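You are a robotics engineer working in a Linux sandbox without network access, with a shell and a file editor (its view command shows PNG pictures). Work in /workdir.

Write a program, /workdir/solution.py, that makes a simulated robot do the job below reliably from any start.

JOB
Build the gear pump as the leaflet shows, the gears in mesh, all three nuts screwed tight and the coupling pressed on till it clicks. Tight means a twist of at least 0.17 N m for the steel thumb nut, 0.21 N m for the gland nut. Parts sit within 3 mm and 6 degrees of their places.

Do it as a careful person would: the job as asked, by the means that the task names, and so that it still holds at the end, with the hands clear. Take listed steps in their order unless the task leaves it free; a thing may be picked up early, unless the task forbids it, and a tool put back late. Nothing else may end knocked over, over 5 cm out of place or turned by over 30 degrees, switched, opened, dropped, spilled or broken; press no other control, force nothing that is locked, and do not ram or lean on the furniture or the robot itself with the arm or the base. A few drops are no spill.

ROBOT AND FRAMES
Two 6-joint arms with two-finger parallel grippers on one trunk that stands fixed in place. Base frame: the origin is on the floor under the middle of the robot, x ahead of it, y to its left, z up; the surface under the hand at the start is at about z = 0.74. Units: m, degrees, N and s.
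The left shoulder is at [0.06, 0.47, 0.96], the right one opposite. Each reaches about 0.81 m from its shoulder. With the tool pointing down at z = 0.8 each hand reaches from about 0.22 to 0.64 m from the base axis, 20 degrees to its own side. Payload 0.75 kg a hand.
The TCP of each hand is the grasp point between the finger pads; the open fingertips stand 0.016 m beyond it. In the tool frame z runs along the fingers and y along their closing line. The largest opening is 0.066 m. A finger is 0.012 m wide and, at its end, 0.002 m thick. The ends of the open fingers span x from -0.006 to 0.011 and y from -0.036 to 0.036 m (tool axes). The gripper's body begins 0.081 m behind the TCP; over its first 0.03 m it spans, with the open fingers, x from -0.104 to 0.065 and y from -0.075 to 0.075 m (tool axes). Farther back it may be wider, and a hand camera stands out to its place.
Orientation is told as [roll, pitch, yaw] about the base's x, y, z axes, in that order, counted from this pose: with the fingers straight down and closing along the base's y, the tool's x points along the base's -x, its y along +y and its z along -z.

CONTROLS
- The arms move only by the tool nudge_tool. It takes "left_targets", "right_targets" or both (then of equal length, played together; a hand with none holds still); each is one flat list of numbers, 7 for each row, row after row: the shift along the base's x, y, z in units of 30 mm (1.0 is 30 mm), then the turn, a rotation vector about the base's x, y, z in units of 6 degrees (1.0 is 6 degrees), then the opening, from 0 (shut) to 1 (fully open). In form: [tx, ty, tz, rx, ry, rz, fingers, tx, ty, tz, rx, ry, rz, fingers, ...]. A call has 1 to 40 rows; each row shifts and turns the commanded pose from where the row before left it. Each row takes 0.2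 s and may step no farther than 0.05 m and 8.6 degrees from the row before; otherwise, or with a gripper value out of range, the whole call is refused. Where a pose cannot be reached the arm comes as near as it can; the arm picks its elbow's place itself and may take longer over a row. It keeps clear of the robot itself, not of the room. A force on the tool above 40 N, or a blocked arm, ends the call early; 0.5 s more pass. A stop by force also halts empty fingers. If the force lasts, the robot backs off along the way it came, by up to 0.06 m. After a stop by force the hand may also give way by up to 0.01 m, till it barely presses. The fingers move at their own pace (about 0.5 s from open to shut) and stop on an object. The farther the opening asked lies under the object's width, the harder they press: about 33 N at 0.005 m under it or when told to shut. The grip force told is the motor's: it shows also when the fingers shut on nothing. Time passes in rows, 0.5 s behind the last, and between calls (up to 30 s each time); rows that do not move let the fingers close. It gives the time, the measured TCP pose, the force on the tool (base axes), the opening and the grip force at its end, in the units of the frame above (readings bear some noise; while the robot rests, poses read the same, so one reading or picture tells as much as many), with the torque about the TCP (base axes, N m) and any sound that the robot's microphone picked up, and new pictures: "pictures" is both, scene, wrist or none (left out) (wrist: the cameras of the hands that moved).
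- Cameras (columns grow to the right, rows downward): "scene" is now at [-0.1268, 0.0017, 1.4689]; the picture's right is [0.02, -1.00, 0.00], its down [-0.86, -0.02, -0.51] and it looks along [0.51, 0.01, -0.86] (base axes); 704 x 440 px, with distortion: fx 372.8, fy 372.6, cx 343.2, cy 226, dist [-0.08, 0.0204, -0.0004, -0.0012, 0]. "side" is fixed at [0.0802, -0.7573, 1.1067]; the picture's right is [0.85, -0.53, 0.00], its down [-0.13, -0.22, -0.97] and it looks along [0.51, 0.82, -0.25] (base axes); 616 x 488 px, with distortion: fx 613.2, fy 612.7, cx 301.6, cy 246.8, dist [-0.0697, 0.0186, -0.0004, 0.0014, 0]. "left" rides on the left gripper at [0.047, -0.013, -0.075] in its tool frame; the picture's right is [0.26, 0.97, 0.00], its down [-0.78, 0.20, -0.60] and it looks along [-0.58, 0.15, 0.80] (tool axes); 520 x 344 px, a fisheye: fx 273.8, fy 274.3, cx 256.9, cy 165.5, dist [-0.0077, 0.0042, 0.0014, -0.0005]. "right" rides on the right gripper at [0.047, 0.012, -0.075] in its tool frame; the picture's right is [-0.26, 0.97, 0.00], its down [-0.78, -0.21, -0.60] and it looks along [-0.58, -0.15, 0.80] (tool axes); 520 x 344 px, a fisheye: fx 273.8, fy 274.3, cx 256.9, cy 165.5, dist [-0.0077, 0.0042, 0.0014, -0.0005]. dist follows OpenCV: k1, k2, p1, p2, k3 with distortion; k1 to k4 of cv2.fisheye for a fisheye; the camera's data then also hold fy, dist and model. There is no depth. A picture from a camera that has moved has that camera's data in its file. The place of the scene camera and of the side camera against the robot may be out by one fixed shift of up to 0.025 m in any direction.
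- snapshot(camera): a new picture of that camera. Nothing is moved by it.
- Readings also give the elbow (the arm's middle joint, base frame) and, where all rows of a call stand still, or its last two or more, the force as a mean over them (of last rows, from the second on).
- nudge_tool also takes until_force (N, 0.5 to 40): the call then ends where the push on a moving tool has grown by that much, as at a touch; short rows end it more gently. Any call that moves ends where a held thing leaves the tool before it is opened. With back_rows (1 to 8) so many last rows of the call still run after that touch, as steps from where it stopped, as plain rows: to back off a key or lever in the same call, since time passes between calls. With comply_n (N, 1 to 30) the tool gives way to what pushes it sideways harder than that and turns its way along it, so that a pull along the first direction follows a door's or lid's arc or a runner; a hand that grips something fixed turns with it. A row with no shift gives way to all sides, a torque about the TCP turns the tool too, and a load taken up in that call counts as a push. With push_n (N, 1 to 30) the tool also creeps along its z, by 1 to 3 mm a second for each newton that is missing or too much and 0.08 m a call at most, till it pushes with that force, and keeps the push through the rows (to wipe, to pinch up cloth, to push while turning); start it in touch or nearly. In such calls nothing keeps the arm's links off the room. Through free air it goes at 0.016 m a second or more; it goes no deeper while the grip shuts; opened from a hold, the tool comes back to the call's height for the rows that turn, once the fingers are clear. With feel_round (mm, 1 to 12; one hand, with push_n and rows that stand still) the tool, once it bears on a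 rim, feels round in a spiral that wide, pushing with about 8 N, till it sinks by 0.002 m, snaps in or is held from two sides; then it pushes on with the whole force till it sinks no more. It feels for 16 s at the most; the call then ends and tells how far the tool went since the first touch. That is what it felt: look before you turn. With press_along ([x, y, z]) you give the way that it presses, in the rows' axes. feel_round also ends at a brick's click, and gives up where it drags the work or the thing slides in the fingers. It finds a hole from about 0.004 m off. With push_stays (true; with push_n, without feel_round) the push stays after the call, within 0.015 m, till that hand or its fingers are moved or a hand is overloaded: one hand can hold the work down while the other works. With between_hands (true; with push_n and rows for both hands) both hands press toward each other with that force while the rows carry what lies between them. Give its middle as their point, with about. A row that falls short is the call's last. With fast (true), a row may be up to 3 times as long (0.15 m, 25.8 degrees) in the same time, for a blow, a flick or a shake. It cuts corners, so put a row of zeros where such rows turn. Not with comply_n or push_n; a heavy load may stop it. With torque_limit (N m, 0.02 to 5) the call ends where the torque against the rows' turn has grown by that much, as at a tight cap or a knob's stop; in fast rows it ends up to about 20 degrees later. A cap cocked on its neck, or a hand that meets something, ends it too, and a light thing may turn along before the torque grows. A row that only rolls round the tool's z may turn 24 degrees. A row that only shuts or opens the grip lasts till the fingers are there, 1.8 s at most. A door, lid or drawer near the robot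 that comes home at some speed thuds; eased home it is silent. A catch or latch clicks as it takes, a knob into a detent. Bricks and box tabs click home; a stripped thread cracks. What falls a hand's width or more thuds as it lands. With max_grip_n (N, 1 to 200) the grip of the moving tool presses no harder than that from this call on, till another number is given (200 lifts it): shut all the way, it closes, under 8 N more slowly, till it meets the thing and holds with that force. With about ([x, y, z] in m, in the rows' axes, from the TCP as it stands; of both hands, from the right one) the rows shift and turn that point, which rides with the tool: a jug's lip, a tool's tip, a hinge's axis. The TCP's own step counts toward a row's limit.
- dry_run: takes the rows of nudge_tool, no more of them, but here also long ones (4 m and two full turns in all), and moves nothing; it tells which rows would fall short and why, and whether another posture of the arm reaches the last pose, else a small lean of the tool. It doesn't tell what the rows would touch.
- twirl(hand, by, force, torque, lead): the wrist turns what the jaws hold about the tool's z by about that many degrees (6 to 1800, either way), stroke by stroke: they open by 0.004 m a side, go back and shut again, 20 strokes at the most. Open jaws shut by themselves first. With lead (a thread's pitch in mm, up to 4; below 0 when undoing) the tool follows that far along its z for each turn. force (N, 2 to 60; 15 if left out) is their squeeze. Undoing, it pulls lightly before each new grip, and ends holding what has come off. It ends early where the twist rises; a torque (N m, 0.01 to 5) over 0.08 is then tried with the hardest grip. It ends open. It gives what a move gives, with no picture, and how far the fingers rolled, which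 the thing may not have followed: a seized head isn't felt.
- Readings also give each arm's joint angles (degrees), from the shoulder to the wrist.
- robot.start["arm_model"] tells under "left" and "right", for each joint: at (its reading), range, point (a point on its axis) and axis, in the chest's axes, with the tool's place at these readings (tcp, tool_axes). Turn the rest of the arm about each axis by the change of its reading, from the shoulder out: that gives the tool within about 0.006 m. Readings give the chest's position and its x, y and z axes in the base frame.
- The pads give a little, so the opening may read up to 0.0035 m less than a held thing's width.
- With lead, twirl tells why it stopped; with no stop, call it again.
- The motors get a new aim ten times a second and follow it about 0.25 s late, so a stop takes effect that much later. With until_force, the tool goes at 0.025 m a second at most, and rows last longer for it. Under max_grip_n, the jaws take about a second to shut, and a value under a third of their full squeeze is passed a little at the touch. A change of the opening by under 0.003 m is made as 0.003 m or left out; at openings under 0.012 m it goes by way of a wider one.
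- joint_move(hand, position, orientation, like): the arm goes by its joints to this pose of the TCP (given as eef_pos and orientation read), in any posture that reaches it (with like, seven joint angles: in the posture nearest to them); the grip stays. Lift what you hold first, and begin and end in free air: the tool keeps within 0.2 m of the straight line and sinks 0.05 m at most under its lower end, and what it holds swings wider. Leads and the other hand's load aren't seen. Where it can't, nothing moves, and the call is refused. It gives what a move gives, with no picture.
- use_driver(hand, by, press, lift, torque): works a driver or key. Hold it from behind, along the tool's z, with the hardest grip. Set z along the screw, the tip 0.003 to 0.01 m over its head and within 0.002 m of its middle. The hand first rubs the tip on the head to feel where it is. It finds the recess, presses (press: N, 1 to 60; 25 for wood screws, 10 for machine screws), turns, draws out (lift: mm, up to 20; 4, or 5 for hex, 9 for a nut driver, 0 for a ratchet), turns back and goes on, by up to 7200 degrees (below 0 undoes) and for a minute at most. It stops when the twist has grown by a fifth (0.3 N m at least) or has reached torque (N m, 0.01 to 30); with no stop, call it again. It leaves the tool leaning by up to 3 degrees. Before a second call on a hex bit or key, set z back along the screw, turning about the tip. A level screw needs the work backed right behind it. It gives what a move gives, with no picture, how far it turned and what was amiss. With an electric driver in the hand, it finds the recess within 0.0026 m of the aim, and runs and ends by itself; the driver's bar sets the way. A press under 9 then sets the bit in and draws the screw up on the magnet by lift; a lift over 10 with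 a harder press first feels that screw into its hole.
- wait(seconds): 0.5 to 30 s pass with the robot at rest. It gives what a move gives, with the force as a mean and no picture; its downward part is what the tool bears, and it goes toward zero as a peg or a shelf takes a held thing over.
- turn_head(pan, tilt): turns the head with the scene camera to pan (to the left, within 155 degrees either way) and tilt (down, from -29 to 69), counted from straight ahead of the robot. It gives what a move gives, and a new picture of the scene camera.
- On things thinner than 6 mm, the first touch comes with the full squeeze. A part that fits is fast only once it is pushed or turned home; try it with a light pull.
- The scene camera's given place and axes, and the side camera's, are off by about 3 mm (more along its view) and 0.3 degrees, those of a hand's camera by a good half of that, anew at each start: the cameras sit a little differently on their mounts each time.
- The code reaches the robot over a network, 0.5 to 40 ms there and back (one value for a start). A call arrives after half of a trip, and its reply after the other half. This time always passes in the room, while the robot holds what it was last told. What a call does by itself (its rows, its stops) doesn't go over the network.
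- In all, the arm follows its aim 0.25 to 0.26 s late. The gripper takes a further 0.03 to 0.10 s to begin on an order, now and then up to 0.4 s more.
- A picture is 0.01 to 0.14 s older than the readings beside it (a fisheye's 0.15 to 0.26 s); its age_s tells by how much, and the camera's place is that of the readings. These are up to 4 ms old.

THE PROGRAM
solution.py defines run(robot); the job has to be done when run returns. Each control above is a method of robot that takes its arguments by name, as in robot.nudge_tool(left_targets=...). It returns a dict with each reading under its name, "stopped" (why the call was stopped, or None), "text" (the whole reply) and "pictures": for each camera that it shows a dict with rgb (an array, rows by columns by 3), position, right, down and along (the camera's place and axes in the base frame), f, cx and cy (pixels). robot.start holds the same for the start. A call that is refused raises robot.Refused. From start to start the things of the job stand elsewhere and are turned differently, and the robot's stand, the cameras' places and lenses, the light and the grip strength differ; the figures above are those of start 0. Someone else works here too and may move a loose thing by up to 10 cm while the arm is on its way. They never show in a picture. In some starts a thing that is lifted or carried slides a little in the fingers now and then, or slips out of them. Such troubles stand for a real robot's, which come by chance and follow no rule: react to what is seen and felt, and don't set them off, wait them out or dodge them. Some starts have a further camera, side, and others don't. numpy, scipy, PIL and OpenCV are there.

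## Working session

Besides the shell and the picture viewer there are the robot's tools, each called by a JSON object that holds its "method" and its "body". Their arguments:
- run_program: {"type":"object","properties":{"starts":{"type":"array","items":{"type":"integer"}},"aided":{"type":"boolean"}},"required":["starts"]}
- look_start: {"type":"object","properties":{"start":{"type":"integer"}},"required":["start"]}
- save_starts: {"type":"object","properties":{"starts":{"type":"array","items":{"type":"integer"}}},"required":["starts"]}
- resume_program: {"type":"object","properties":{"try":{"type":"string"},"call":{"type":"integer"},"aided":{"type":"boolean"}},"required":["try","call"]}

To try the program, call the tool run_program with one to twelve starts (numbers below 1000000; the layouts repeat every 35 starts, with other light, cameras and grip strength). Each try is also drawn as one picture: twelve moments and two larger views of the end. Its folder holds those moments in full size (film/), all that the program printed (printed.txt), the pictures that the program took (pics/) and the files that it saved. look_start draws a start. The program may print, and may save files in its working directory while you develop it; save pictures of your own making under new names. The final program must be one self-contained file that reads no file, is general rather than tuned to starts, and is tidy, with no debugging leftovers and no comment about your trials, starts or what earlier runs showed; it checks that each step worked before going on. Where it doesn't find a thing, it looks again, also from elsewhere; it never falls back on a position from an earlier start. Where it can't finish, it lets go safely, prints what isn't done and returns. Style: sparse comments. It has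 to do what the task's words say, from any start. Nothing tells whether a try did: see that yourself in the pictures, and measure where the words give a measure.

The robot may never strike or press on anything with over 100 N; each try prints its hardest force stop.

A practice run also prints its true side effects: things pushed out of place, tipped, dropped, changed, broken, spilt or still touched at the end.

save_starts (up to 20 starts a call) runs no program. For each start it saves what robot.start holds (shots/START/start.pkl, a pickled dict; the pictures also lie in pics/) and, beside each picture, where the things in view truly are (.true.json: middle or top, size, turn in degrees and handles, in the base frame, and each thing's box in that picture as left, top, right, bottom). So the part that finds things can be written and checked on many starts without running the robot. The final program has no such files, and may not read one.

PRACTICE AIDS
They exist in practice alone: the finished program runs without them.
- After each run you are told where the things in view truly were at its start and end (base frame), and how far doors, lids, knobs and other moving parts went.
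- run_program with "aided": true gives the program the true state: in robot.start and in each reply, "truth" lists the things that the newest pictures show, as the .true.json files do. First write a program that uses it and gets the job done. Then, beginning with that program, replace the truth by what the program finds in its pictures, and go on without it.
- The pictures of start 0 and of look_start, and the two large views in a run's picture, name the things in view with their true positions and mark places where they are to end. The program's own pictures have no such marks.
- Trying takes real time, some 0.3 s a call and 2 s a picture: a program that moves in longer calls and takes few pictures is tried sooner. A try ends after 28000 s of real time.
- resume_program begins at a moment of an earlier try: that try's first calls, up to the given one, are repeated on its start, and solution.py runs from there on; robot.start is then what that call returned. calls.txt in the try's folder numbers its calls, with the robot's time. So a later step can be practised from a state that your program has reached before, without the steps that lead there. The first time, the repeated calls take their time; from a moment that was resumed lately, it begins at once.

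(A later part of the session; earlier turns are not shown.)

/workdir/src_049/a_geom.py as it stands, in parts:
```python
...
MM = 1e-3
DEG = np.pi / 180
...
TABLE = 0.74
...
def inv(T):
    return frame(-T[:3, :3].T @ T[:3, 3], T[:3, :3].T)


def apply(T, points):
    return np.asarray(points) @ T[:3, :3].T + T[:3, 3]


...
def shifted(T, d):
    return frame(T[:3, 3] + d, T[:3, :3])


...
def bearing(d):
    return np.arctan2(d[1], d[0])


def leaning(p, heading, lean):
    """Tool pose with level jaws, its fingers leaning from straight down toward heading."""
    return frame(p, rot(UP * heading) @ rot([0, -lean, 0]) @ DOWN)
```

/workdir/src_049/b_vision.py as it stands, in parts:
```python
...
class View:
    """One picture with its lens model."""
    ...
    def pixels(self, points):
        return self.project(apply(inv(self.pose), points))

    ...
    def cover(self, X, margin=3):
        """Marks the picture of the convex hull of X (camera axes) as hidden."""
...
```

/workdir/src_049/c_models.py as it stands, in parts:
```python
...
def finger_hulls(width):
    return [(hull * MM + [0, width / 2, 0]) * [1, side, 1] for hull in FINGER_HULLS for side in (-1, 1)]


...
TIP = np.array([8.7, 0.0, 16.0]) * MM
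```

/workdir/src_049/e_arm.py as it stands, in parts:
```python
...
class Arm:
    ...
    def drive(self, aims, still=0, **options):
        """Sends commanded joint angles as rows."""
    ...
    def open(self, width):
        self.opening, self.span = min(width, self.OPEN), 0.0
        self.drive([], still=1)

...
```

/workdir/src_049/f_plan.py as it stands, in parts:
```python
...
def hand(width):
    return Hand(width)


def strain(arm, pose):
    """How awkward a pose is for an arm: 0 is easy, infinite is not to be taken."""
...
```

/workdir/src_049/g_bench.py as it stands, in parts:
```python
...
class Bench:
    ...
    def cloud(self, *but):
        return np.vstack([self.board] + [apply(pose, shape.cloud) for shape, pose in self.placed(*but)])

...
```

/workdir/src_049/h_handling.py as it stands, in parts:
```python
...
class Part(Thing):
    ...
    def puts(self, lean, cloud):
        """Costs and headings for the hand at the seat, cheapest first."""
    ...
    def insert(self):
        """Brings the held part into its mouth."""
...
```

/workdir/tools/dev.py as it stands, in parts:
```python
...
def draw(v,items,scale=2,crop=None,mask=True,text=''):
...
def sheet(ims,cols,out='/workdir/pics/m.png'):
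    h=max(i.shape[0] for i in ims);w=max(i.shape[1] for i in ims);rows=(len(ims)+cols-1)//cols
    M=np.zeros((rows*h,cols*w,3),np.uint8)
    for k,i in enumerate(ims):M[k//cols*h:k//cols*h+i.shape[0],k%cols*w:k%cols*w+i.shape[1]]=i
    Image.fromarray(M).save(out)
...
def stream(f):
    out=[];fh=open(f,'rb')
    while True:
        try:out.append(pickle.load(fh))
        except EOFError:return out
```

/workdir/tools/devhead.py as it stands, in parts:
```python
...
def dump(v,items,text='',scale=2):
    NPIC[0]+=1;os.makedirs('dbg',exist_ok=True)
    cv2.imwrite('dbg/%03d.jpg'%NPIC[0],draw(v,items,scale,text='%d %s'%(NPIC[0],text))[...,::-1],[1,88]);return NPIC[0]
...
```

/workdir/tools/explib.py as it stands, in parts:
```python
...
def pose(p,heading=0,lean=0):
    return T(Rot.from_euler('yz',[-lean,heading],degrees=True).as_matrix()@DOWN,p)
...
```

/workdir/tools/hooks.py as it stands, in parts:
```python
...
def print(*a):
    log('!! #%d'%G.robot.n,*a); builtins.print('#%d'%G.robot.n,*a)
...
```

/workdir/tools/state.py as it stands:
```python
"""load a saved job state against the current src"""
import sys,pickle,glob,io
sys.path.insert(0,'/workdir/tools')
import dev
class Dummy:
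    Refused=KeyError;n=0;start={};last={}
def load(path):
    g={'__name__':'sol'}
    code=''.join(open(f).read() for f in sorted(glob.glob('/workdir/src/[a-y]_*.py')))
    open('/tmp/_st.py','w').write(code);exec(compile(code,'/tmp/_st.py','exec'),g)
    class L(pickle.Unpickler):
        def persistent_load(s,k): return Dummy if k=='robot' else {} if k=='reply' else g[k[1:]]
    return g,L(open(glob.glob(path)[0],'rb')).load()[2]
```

```bash
cd /workdir; for n in 0 3 7 12 21 30; do echo "== $n"; grep -h "DROP\|^!!" runs/050_start$n/log.txt | cut -c1-90 | grep -v "not done" | awk '{printf "%s; ", $0} END {print ""}' | sed 's/DROP //g; s/\[[^]]*\]//g'; grep LIES runs/050_start$n/log.txt | grep -v "case\|cover\|rack\|jig\|leaflet" | awk '{$1="";print}' | cut -c1-100; done; grep -B8 -A3 "idler gear the left" runs/050_start3/log.txt | cut -c1-160;  grep -B8 -A6 "seal the left" runs/050_start30/log.txt | cut -c1-160
```

```text
== 0
dowel pin 0.0 ; dowel pin 0.03 ; drive gear 0.0 ; idler gear 0.0 ; bush 60 ; bush 60 ; thumb nut -1 ; thumb nut 60 ; seal 60 ; gland nut 60 ; coupling 60 ; 
 dowel pin [0.585, 0.25, 0.76] 0 -83.0 [0.742, 0.779]
 dowel pin [0.585, 0.202, 0.76] 0 -101.0 [0.742, 0.779]
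 carbon bush [0.414, 0.085, 0.748] 90 151.0 [0.738, 0.758]
 carbon bush [0.364, 0.122, 0.748] 90 -27.0 [0.737, 0.758]
 drive gear [0.585, 0.427, 0.752] 102 174.0 [0.724, 0.78]
 idler gear [0.585, 0.304, 0.766] 0 -79.0 [0.744, 0.787]
 shaft seal [0.474, 0.181, 0.747] 90 -17.0 [0.738, 0.756]
 steel thumb nut [0.389, -0.095, 0.75] 73 -113.0 [0.732, 0.768]
 steel thumb nut [0.315, -0.074, 0.75] 0 -68.0 [0.74, 0.76]
 gland nut [0.369, -0.23, 0.754] 90 -115.0 [0.736, 0.773]
 shaft coupling [0.384, 0.278, 0.752] 90 -10.0 [0.738, 0.767]
== 3
dowel pin 0.03 ; dowel pin 0.0 ; drive gear 0.03 ; !! #105 idler gear the left hand holds nothing; !! #115 bush the bush isn't where it was; bush 60 ; thumb nut 60 ; thumb nut 60 ; seal 60 ; gland nut 60 ; coupling 60 ; 
 dowel pin [0.585, 0.25, 0.76] 0 -79.0 [0.742, 0.779]
 dowel pin [0.585, 0.202, 0.76] 0 -101.0 [0.742, 0.779]
 carbon bush [0.438, 0.207, 0.747] 0 -101.0 [0.74, 0.754]
 carbon bush [0.388, 0.162, 0.748] 90 -62.0 [0.74, 0.755]
 drive gear [0.585, 0.364, 0.785] 0 -79.0 [0.744, 0.826]
 idler gear [0.582, 0.306, 0.771] 68 -89.0 [0.749, 0.793]
 shaft seal [0.519, 0.331, 0.747] 90 -39.0 [0.738, 0.756]
 steel thumb nut [0.379, -0.033, 0.75] 71 -15.0 [0.734, 0.766]
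 steel thumb nut [0.363, -0.11, 0.75] 180 152.0 [0.74, 0.76]
 gland nut [0.34, -0.186, 0.755] 90 -141.0 [0.736, 0.774]
 shaft coupling [0.363, 0.217, 0.752] 90 -18.0 [0.738, 0.767]
== 7
dowel pin 0.0 ; dowel pin 0.0 ; drive gear 0.0 ; idler gear 0.0 ; bush 60 ; bush 60 ; thumb nut 60 ; !! #160 thumb nut the thumb nut isn't where it was; seal 60 ; gland nut 60 ; coupling 60 ; 
 dowel pin [0.585, 0.25, 0.76] 0 -101.0 [0.742, 0.779]
 dowel pin [0.585, 0.202, 0.76] 0 -81.0 [0.742, 0.779]
 carbon bush [0.458, 0.161, 0.748] 90 -24.0 [0.737, 0.758]
 carbon bush [0.511, 0.263, 0.748] 90 -7.0 [0.738, 0.758]
 drive gear [0.585, 0.364, 0.785] 0 -79.0 [0.744, 0.826]
 idler gear [0.585, 0.304, 0.766] 0 -79.0 [0.744, 0.788]
 shaft seal [0.391, 0.183, 0.747] 90 -23.0 [0.738, 0.756]
 steel thumb nut [0.432, -0.039, 0.75] 71 -112.0 [0.734, 0.766]
 steel thumb nut [0.429, -0.128, 0.75] 180 -45.0 [0.74, 0.76]
 gland nut [0.362, -0.252, 0.755] 90 -158.0 [0.738, 0.772]
 shaft coupling [0.369, 0.336, 0.752] 90 1.0 [0.735, 0.769]
== 12
dowel pin 0.03 ; dowel pin 0.0 ; drive gear 0.03 ; idler gear 0.0 ; bush 60 ; bush 60 ; thumb nut 60 ; thumb nut 40 ; seal 60 ; gland nut 50 ; coupling 60 ; 
 dowel pin [0.593, 0.249, 0.774] 0 -89.0 [0.756, 0.793]
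 dowel pin [0.585, 0.202, 0.76] 0 -101.0 [0.742, 0.779]
 carbon bush [0.484, 0.134, 0.748] 90 -52.0 [0.737, 0.758]
 carbon bush [0.439, 0.223, 0.748] 90 -47.0 [0.738, 0.758]
 drive gear [0.57, 0.321, 0.763] 114 128.0 [0.733, 0.793]
 idler gear [0.585, 0.304, 0.766] 0 -78.0 [0.744, 0.788]
 shaft seal [0.402, 0.258, 0.747] 90 -49.0 [0.738, 0.756]
 steel thumb nut [0.488, -0.055, 0.75] 71 -118.0 [0.734, 0.766]
 steel thumb nut [0.443, -0.081, 0.75] 180 -151.0 [0.74, 0.76]
 gland nut [0.3, -0.192, 0.75] 0 -105.0 [0.74, 0.76]
 shaft coupling [0.393, 0.334, 0.752] 90 -43.0 [0.738, 0.767]
== 21
dowel pin 0.0 ; dowel pin 0.008 ; drive gear 0.03 ; idler gear 0.03 ; bush 60 ; bush -1 ; thumb nut 60 ; thumb nut 50 ; seal 60 ; gland nut 60 ; coupling 60 ; 
 dowel pin [0.585, 0.251, 0.76] 0 -101.0 [0.742, 0.779]
 dowel pin [0.585, 0.202, 0.76] 0 -77.0 [0.742, 0.779]
 carbon bush [0.514, 0.071, 0.747] 0 -98.0 [0.74, 0.754]
 carbon bush [0.484, 0.252, 0.748] 90 -45.0 [0.74, 0.755]
 drive gear [0.591, 0.365, 0.797] 0 -82.0 [0.756, 0.838]
 idler gear [0.498, 0.357, 0.754] 90 164.0 [0.734, 0.774]
 shaft seal [0.463, 0.188, 0.747] 90 -56.0 [0.737, 0.757]
 steel thumb nut [0.382, -0.043, 0.75] 180 109.0 [0.74, 0.76]
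 steel thumb nut [0.293, -0.059, 0.75] 71 -51.0 [0.734, 0.766]
 gland nut [0.398, -0.27, 0.755] 90 -136.0 [0.734, 0.776]
 shaft coupling [0.413, 0.282, 0.752] 90 -48.0 [0.738, 0.767]
== 30
dowel pin 0.0 ; dowel pin 0.03 ; drive gear 0.03 ; idler gear 0.008 ; bush 60 ; bush 60 ; thumb nut 60 ; thumb nut 60 ; !! #190 seal the left hand holds nothing; !! #191 gland nut the left hand holds nothing; coupling 60 ; 
 dowel pin [0.585, 0.25, 0.76] 0 -101.0 [0.742, 0.779]
 dowel pin [0.585, 0.202, 0.76] 0 -85.0 [0.742, 0.779]
 carbon bush [0.444, 0.196, 0.748] 90 -19.0 [0.737, 0.758]
 carbon bush [0.449, 0.231, 0.748] 90 -15.0 [0.738, 0.758]
 drive gear [0.585, 0.364, 0.785] 0 -79.0 [0.744, 0.826]
 idler gear [0.587, 0.301, 0.771] 81 -105.0 [0.748, 0.793]
 shaft seal [0.522, 0.296, 0.747] 0 -87.0 [0.74, 0.754]
 steel thumb nut [0.359, -0.035, 0.75] 180 -152.0 [0.74, 0.76]
 steel thumb nut [0.518, -0.264, 0.751] 90 -135.0 [0.735, 0.766]
 gland nut [0.336, -0.16, 0.75] 0 -128.0 [0.74, 0.76]
 shaft coupling [0.355, 0.238, 0.752] 90 164.0 [0.738, 0.767]
DROP drive gear 0.03 [589.1 350.8 794.1   0.    0.   28.4]
  release #88 drive gear
  take #91 idler gear left heading -102 lean 42 put None [588.6 290.6  27.3]
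    fit #95 spot idler gear [-0.1  1.1 -0.4  0.   0.   0.4] 0.57 54 pic 23 ok TRUE at [ 10. 274.] foot 4 tilt 0 yaw -79.0 | mine-true [-0.3  1.2 -1.8]
    fit #98 spot idler gear [-0.4 -0.2 -0.3 -0.   0.  -0.7] 0.33 62 pic 24 NO TRUE at [ 10. 274.] foot 4 tilt 0 yaw -79.0 | mine-true [-0.3  1.2 -1.8]
    fit #100 spot idler gear [-0.3  0.  -0.4 -0.   0.  -0.8] 0.36 63 pic 25 NO TRUE at [ 10. 274.] foot 4 tilt 0 yaw -79.0 | mine-true [-0.3  1.2 -1.8]
  shut #102 [ 0.7 -1.  -0.3] w 6.6 33.1
   # 104 nudge_tool | stopped in row 3 (left hand): the held thing left the tool; the commanded pose is now the measured one
!! #105 idler gear the left hand holds nothing
  release #105 idler gear
  take #108 bush left heading 38 lean 45 put None [487.5 177.5   0. ]
    fit #112 spot bush [-1.2 -0.4 -0.4  0.1 -0.1  0. ] 0.88 55 pic 26 ok TRUE at [-90. 162.] foot 0 tilt 0 yaw -87.0 | mine-true [-1.2 -2.  -0.6]
    fit #168 spot thumb nut [-0.  -0.3  0.1  0.   0.  -0. ] 0.80 77 pic 39 ok TRUE at [ -63. -290.] foot 0 tilt 0 yaw -89.0 | mine-true [ 1.  -0.7  0.3]
  shut #169 [ 1.1  1.2 -1. ] w 20.5 33.4
DROP thumb nut 60 [ 503.2 -243.   755.3   44.5   40.2    0.4]
  release #172 thumb nut
  take #175 seal left heading -93 lean 45 put None [512.9 306.7   0. ]
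    fit #182 spot seal [-1.2 -1.6 -1.1 -0.  -0.1  0. ] 0.81 54 pic 40 ok TRUE at [-56. 264.] foot 0 tilt 0 yaw -85.0 | mine-true [-1.6  0.1 -1.6]
    fit #185 spot seal [-0.1  0.4  0.1  0.  -0.  -0. ] 0.78 70 pic 41 ok TRUE at [-56. 264.] foot 0 tilt 0 yaw -85.0 | mine-true [-1.7  0.5 -1.5]
    fit #187 spot seal [ 0.1  0.2  0.1  0.   0.  -0. ] 0.77 71 pic 42 ok TRUE at [-56. 264.] foot 0 tilt 0 yaw -85.0 | mine-true [-1.5  0.7 -1.4]
!! #190 seal the left hand holds nothing
  take #190 gland nut right heading 120 lean 45 put None [ 328.5 -149.5    0. ]
!! #191 gland nut the left hand holds nothing
  take #191 coupling left heading -109 lean 45 put None [352.5 258.5   0. ]
    fit #195 spot coupling [-1.8 -2.3 -1.1  0.4 -0.1  0. ] 0.87 105 pic 43 ok TRUE at [-217.  216.] foot 0 tilt 0 yaw -121.0 | mine-true [-1.4 -1.1 -1.1]
    fit #198 spot coupling [-0.   0.2  0.5  0.1 -0.   0. ] 0.86 137 pic 44 ok TRUE at [-217.  216.] foot 0 tilt 0 yaw -121.0 | mine-true [-1.4 -0.9 -0.6]
    fit #200 spot coupling [-0.1 -0.1  0.2 -0.1  0.   0. ] 0.89 140 pic 45 ok TRUE at [-217.  216.] foot 0 tilt 0 yaw -121.0 | mine-true [-1.5 -1.  -0.4]
```

```bash
cd /workdir && cat > /tmp/sh.py <<'E'
import sys;sys.path.insert(0,'/workdir/tools')
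from dev import *
ims=[]
def getviews(n):
    run='/workdir/runs/050_start%d'%n
    D=pickle.load(open(run+'/data.pkl','rb'));ims={}
    for f in glob.glob(run+'/pics/*.png'):
        rgb=np.array(Image.open(f).convert('RGB'));ims[int(rgb.sum(dtype=float))]=f
    for d in D:
        p=json.load(open(ims[d['sum']][:-4]+'.json'));p['rgb']=d['rgb'];d['pic']=p
    pickle.dump(D,open('/workdir/tools/drop%d.pkl'%n,'wb'))
for n in(0,3,7,12,21,30):getviews(n)
E
python3 /tmp/sh.py; cat > tools/dropdata.py <<'E'
from dev import *
def drops(n):
    D=pickle.load(open('/workdir/tools/drop%d.pkl'%n,'rb'))
    for d in D:
        v=View(d['pic']);v.pose=d['pose'];m=d['arm']
        if m:
            for hull in finger_hulls(m['width']):v.cover(apply(inv(m['lens']),hull))
        d['view']=v
    return D
E
cat > /tmp/sh2.py <<'E'
import sys;sys.path.insert(0,'/workdir/tools')
from dropdata import *
from state import load
ims={}
for n in(0,3,7,12,21,30):
    g,job=load('/workdir/runs/050_start%d/states/*dropped*'%n);off=job.bench.jig.pose[:3,3]-[.575,.03,.74]
    for d in drops(n):
        t=d['t']
        if t and (t['tilt']>3 or t['foot_top_z'][0]>.75):
            v=d['view'];c=v.pixels((np.array(t['centre'])+off)[None])[0].astype(int);w=80 if 'gear' in t['name'] or 'pin' in t['name'] else 40
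            x0,y0=np.clip(c[0]-w,0,520-2*w),np.clip(c[1]-w,0,344-2*w)
            ims.setdefault(t['name'],[]).append(draw(v,[],80/w*1.25,(x0,y0,x0+2*w,y0+2*w),text='%d %s %s'%(n,t['name'][-8:],t['tilt'])))
L=[i for k in sorted(ims) for i in ims[k]];print(len(L));sheet(L,8)
E
python3 /tmp/sh2.py
```

```text
43
```

View /workdir/pics/m.png

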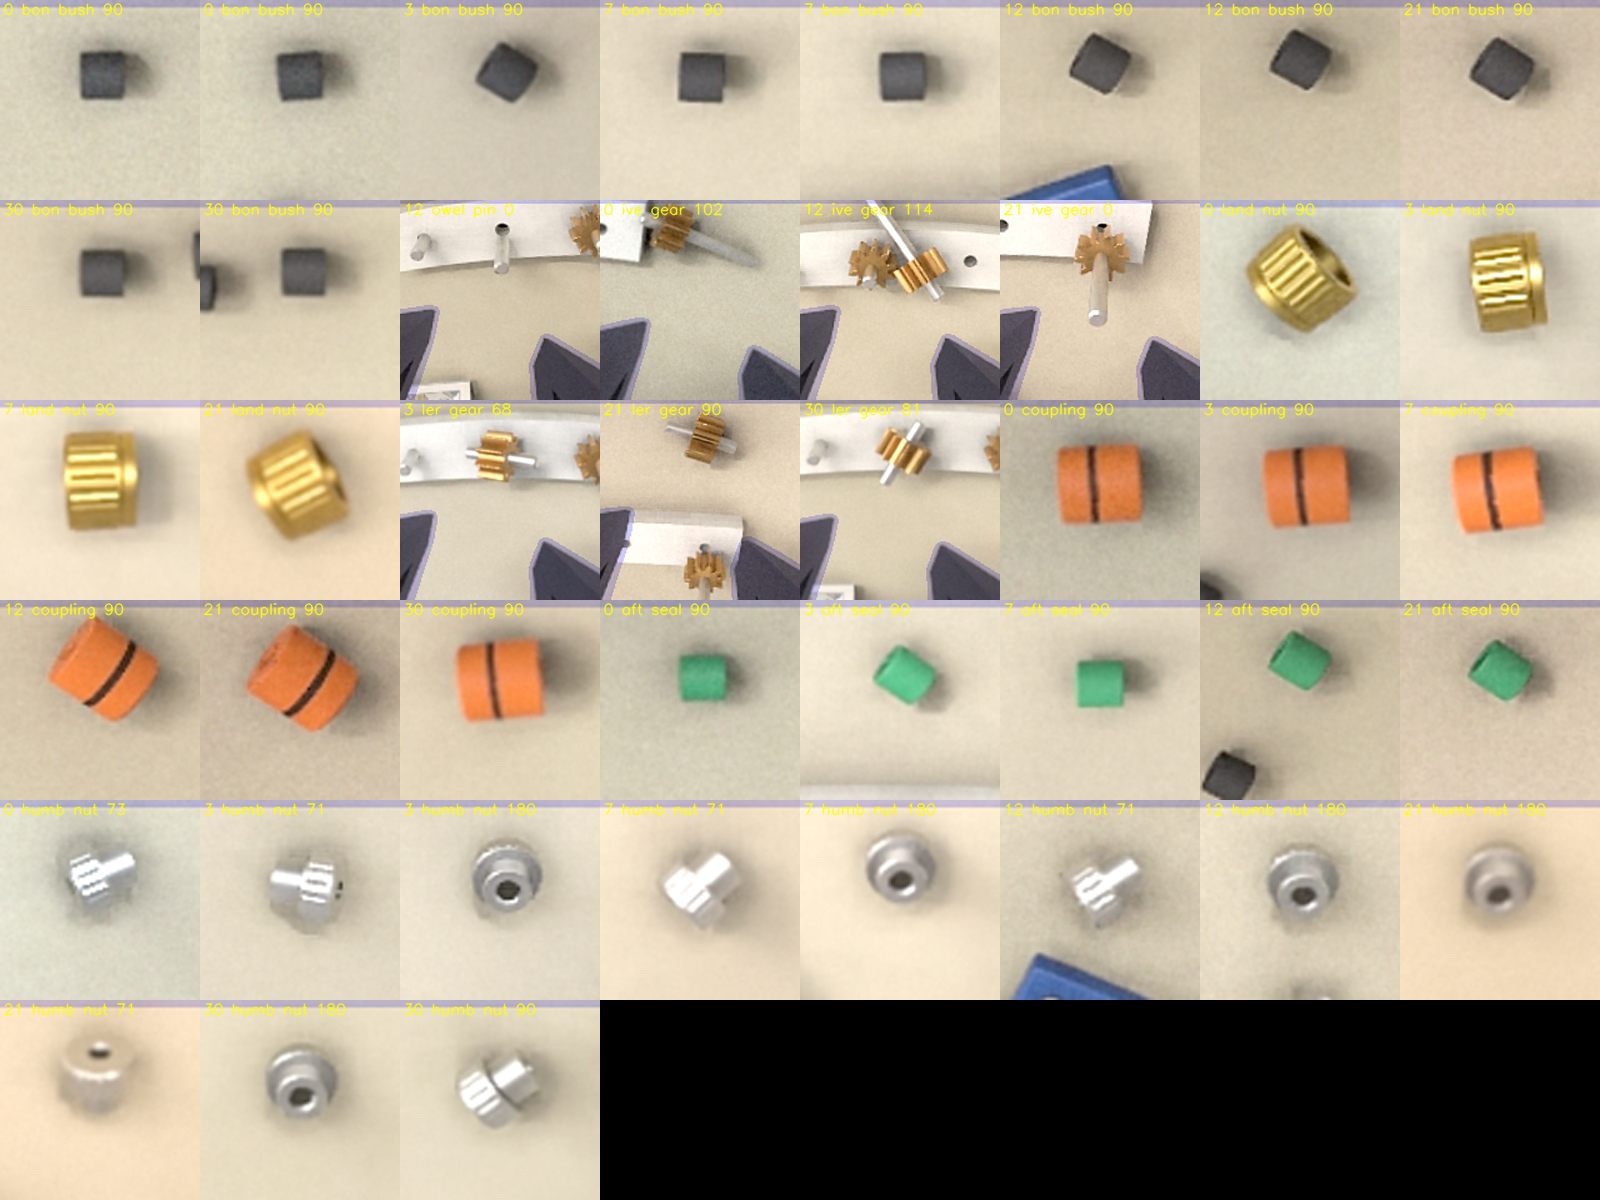

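```bash
cd /workdir && sed -n 186,192p runs/050_start30/calls.txt | cut -c1-220; python3 - <<'E'
import sys;sys.path.insert(0,'tools')
from dev import *
for r in stream('runs/050_start30/drive.pkl'):
    if 184<r['n']<192: print(r['n'],r['by'],r['t'],(apply(r['pose'],TIP)/MM).round(1),r['w'],r['F'],r['stop'])
E
cat > /tmp/feas.py <<'E'
import sys;sys.path.insert(0,'/workdir/tools')
from state import load
import numpy as np,time
g,job=load('/workdir/runs/050_start0/states/*dropped*');globals().update(g)
b=job.bench
PAD=np.array([3.9,0,10.5])*MM
def tool(p,h,l):
    T=leaning([0,0,0],h*DEG,l*DEG);return shifted(T,p-apply(T,PAD))
t=time.time();n=0
for l in(-42,-38,-20,0,20,40,52):
    print('lean',l,' floor gap at pad z=11: %.1f'%((apply(tool(np.array([0,0,.011]),0,l),hand(.03).corners)[:,2].min())/MM))
    for r in(.3,.36,.42,.48,.54,.6,.66):
        p=b.left.chain.shoulder+r*np.array([np.cos(-.5),np.sin(-.5),0]);p[2]=TABLE+.012
        print('  r %.2f '%r,''.join('%s'%('.' if c==np.inf else min(9,int(c))) for c in [strain(b.left,tool(p,-.5/DEG+h,l)) for h in range(-180,180,10)]));n+=36
print((time.time()-t)/n)
E
python3 /tmp/feas.py
```

```text
186 284.8 s nudge_tool
187 285.5 s nudge_tool
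188 287.9 s nudge_tool
189 289.7 s nudge_tool
190 290.6 s nudge_tool
191 292.9 s nudge_tool
192 295.2 s nudge_tool
185 look/take 283.1 [514.  302.8 763.2] 0.0304 [-8.45  0.31  7.6 ] None
186 slide/descend 284.8 [517.9 298.5 755.1] 0.0304 [-8.8 -0.5 17.7] None
187 look/take 285.5 [518.1 298.6 755.1] 0.0304 [-8.22 -0.54 16.91] None
188 line/take 287.9 [517.8 299.4 754.4] 0.0304 [ 2.6 -3.  13.3] None
189 slide/descend 289.7 [517.4 299.2 753.6] 0.0304 [ 1.7 -2.6 19.1] None
190 shut/take 290.6 [517.3 299.2 753.5] 0.0 [ 0.22 -2.44 20.64] None
191 line/cross 292.9 [518.3 298.7 893.7] 0.0 [-0.2 -1.1 -6.1] None
lean -42  floor gap at pad z=11: 6.8
  r 0.30  ..........00000000000000000000012...
  r 0.36  ..211110000000000000000000000000112.
  r 0.42  ..211000000000000000000000000000112.
  r 0.48  .421000000000...........00000000012.
  r 0.54  ..21000000.................00000013.
  r 0.60  ..200000.....................000002.
  r 0.66  ..100...........................001.
lean -38  floor gap at pad z=11: 16.7
  r 0.30  ..........00000000000000000000002...
  r 0.36  ..211110000000000000000000000000112.
  r 0.42  ..211000000000000000000000000000113.
  r 0.48  ..310000000000.........000000000013.
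  r 0.54  ..210000001...............10000001..
  r 0.60  ..100000.....................000001.
  r 0.66  .1000...........................0001
lean -20  floor gap at pad z=11: 60.1
  r 0.30  ..........00000000000000000000013...
  r 0.36  ...210000000000000000000000000001...
  r 0.42  ..210000000000000000000000000000012.
  r 0.48  .10000000000000000000000000000000001
  r 0.54  ..00000000001...........10000000000.
  r 0.60  ..000001.....................000000.
  r 0.66  ..2...............................2.
lean 0  floor gap at pad z=11: 64.5
  r 0.30  ...00111100000000000000000000000001.
  r 0.36  ...00000000000000000000000000000000.
  r 0.42  ...00000000000000000000000000000000.
  r 0.48  ...00000000000000000000000000000000.
  r 0.54  ...00000000000000000000000000000000.
  r 0.60  ....................................
  r 0.66  ....................................
lean 20  floor gap at pad z=11: 55.3
  r 0.30  ....00000000012.......21110000000...
  r 0.36  ....000000000012.....2100000000000..
  r 0.42  ....0000000000011...11000000000000..
  r 0.48  ...0000000000000001000000000000000..
  r 0.54  .....100000000000000000000000001....
  r 0.60  ...........100000000000001..........
  r 0.66  ....................................
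lean 40  floor gap at pad z=11: 32.8
  r 0.30  ......0000000..............10000....
  r 0.36  .....0000000001......110000000000...
  r 0.42  ....0000000000112...21100000000000..
  r 0.48  .....000000000013...310000000000....
  r 0.54  ........100000012...310000001.......
  r 0.60  ...........000001...200000..........
  r 0.66  ..............000121000.............
lean 52  floor gap at pad z=11: 13.3
  r 0.30  ........0...................0000....
  r 0.36  .....00000000...........100000000...
  r 0.42  ....00000000011.......10000000000...
  r 0.48  .......000000011.....110000000......
  r 0.54  .........00000112...21100000........
  r 0.60  ...........0000124.4210000..........
  r 0.66  ..............002...200.............
0.0025936381346514437
```

```bash
cd /workdir && cat > /tmp/feas2.py <<'E'
import sys;sys.path.insert(0,'/workdir/tools')
from state import load
import numpy as np,time,glob
for run in ('049_start35','049_start65'):
  for f in sorted(glob.glob('/workdir/runs/%s/states/*'%run)):
    if not any(k in f for k in('pin','drive','idler')):continue
    g,job=load(f);globals().update(g);p=job.todo[0];print(f[-22:]);cloud=job.bench.cloud(p)
    out=bearing(p.seat[:3,3]-p.arm.chain.shoulder)
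    for l in(22,28,34,42,48,52,56,60,64):
        P={int(round((h-out)/DEG)):c for c,h in p.puts(l*DEG,cloud)}
        print('  ',l,''.join('.' if h not in P else str(min(9,int(P[h]))) for h in range(-56,57,4)))
E
python3 /tmp/feas2.py | paste - - - - - - - - - - | tr '\t' '\n' | awk '{a[NR%10]=a[NR%10] sprintf("%-38s",$0)} NR%40==0{for(i=1;i<=10;i++){print a[i%10];a[i%10]=""}}'
```

```text
tes/0106_dowel_pin.pkl                tes/0149_dowel_pin.pkl                es/0276_drive_gear.pkl                es/0311_idler_gear.pkl                
   22 .............................      22 .............................      22 .............................      22 .............................   
   28 .............................      28 .........43346...............      28 ...........3333333...........      28 .............................   
   34 .............................      34 ........521125...............      34 .....4221110000000011223.....      34 .............................   
   42 ..........3344578............      42 ........421247...............      42 ..4311000001221110000001124..      42 ........................8....   
   48 ..........12334456...........      48 ........533..................      48 .5321112347.......2100001124.      48 ...7..................5444...   
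   52 ..........48.....66..........      52 ........655..................      52 .424456...........3210000123.      52 ...6.................532234..   
   56 ..................67.........      56 ........756..................      56 .325..............5321111113.      56 ..5.................6321123..   
   60 ..................666........      60 ........766..................      60 .325..............5321111112.      60 ...................85321123..   
   64 ..................6567.......      64 ........7657.................      64 .445.............75322111112.      64 ..................97422112...   
tes/0108_dowel_pin.pkl                tes/0199_dowel_pin.pkl                es/0316_drive_gear.pkl                es/0350_idler_gear.pkl                
   22 .............................      22 .............................      22 .............................      22 .............................   
   28 .............................      28 ........742346...............      28 ..........333222233..........      28 .............................   
   34 .............................      34 ........420125...............      34 .....3211100000000011123.....      34 .............................   
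   42 ..........3333568............      42 ........421247...............      42 ..4211000012321111000001123..      42 ....9..................88....   
   48 ..........224...56...........      48 ........644..................      48 .4211112357.......3110000124.      48 ...6..................5434...   
   52 ..........4.......7..........      52 ........65...................      52 .324455............311000113.      52 ..55.................532224..   
   56 ..................77.........      56 ........76...................      56 .324...............421111112.      56 ..47................6421123..   
   60 ..................767........      60 ........766..................      60 .324...............422111112.      60 ..47...............95321113..   
   64 ..................7667.......      64 ........8668...............7.      64 .435..............5432111112.      64 ..47..............974221112..   
```

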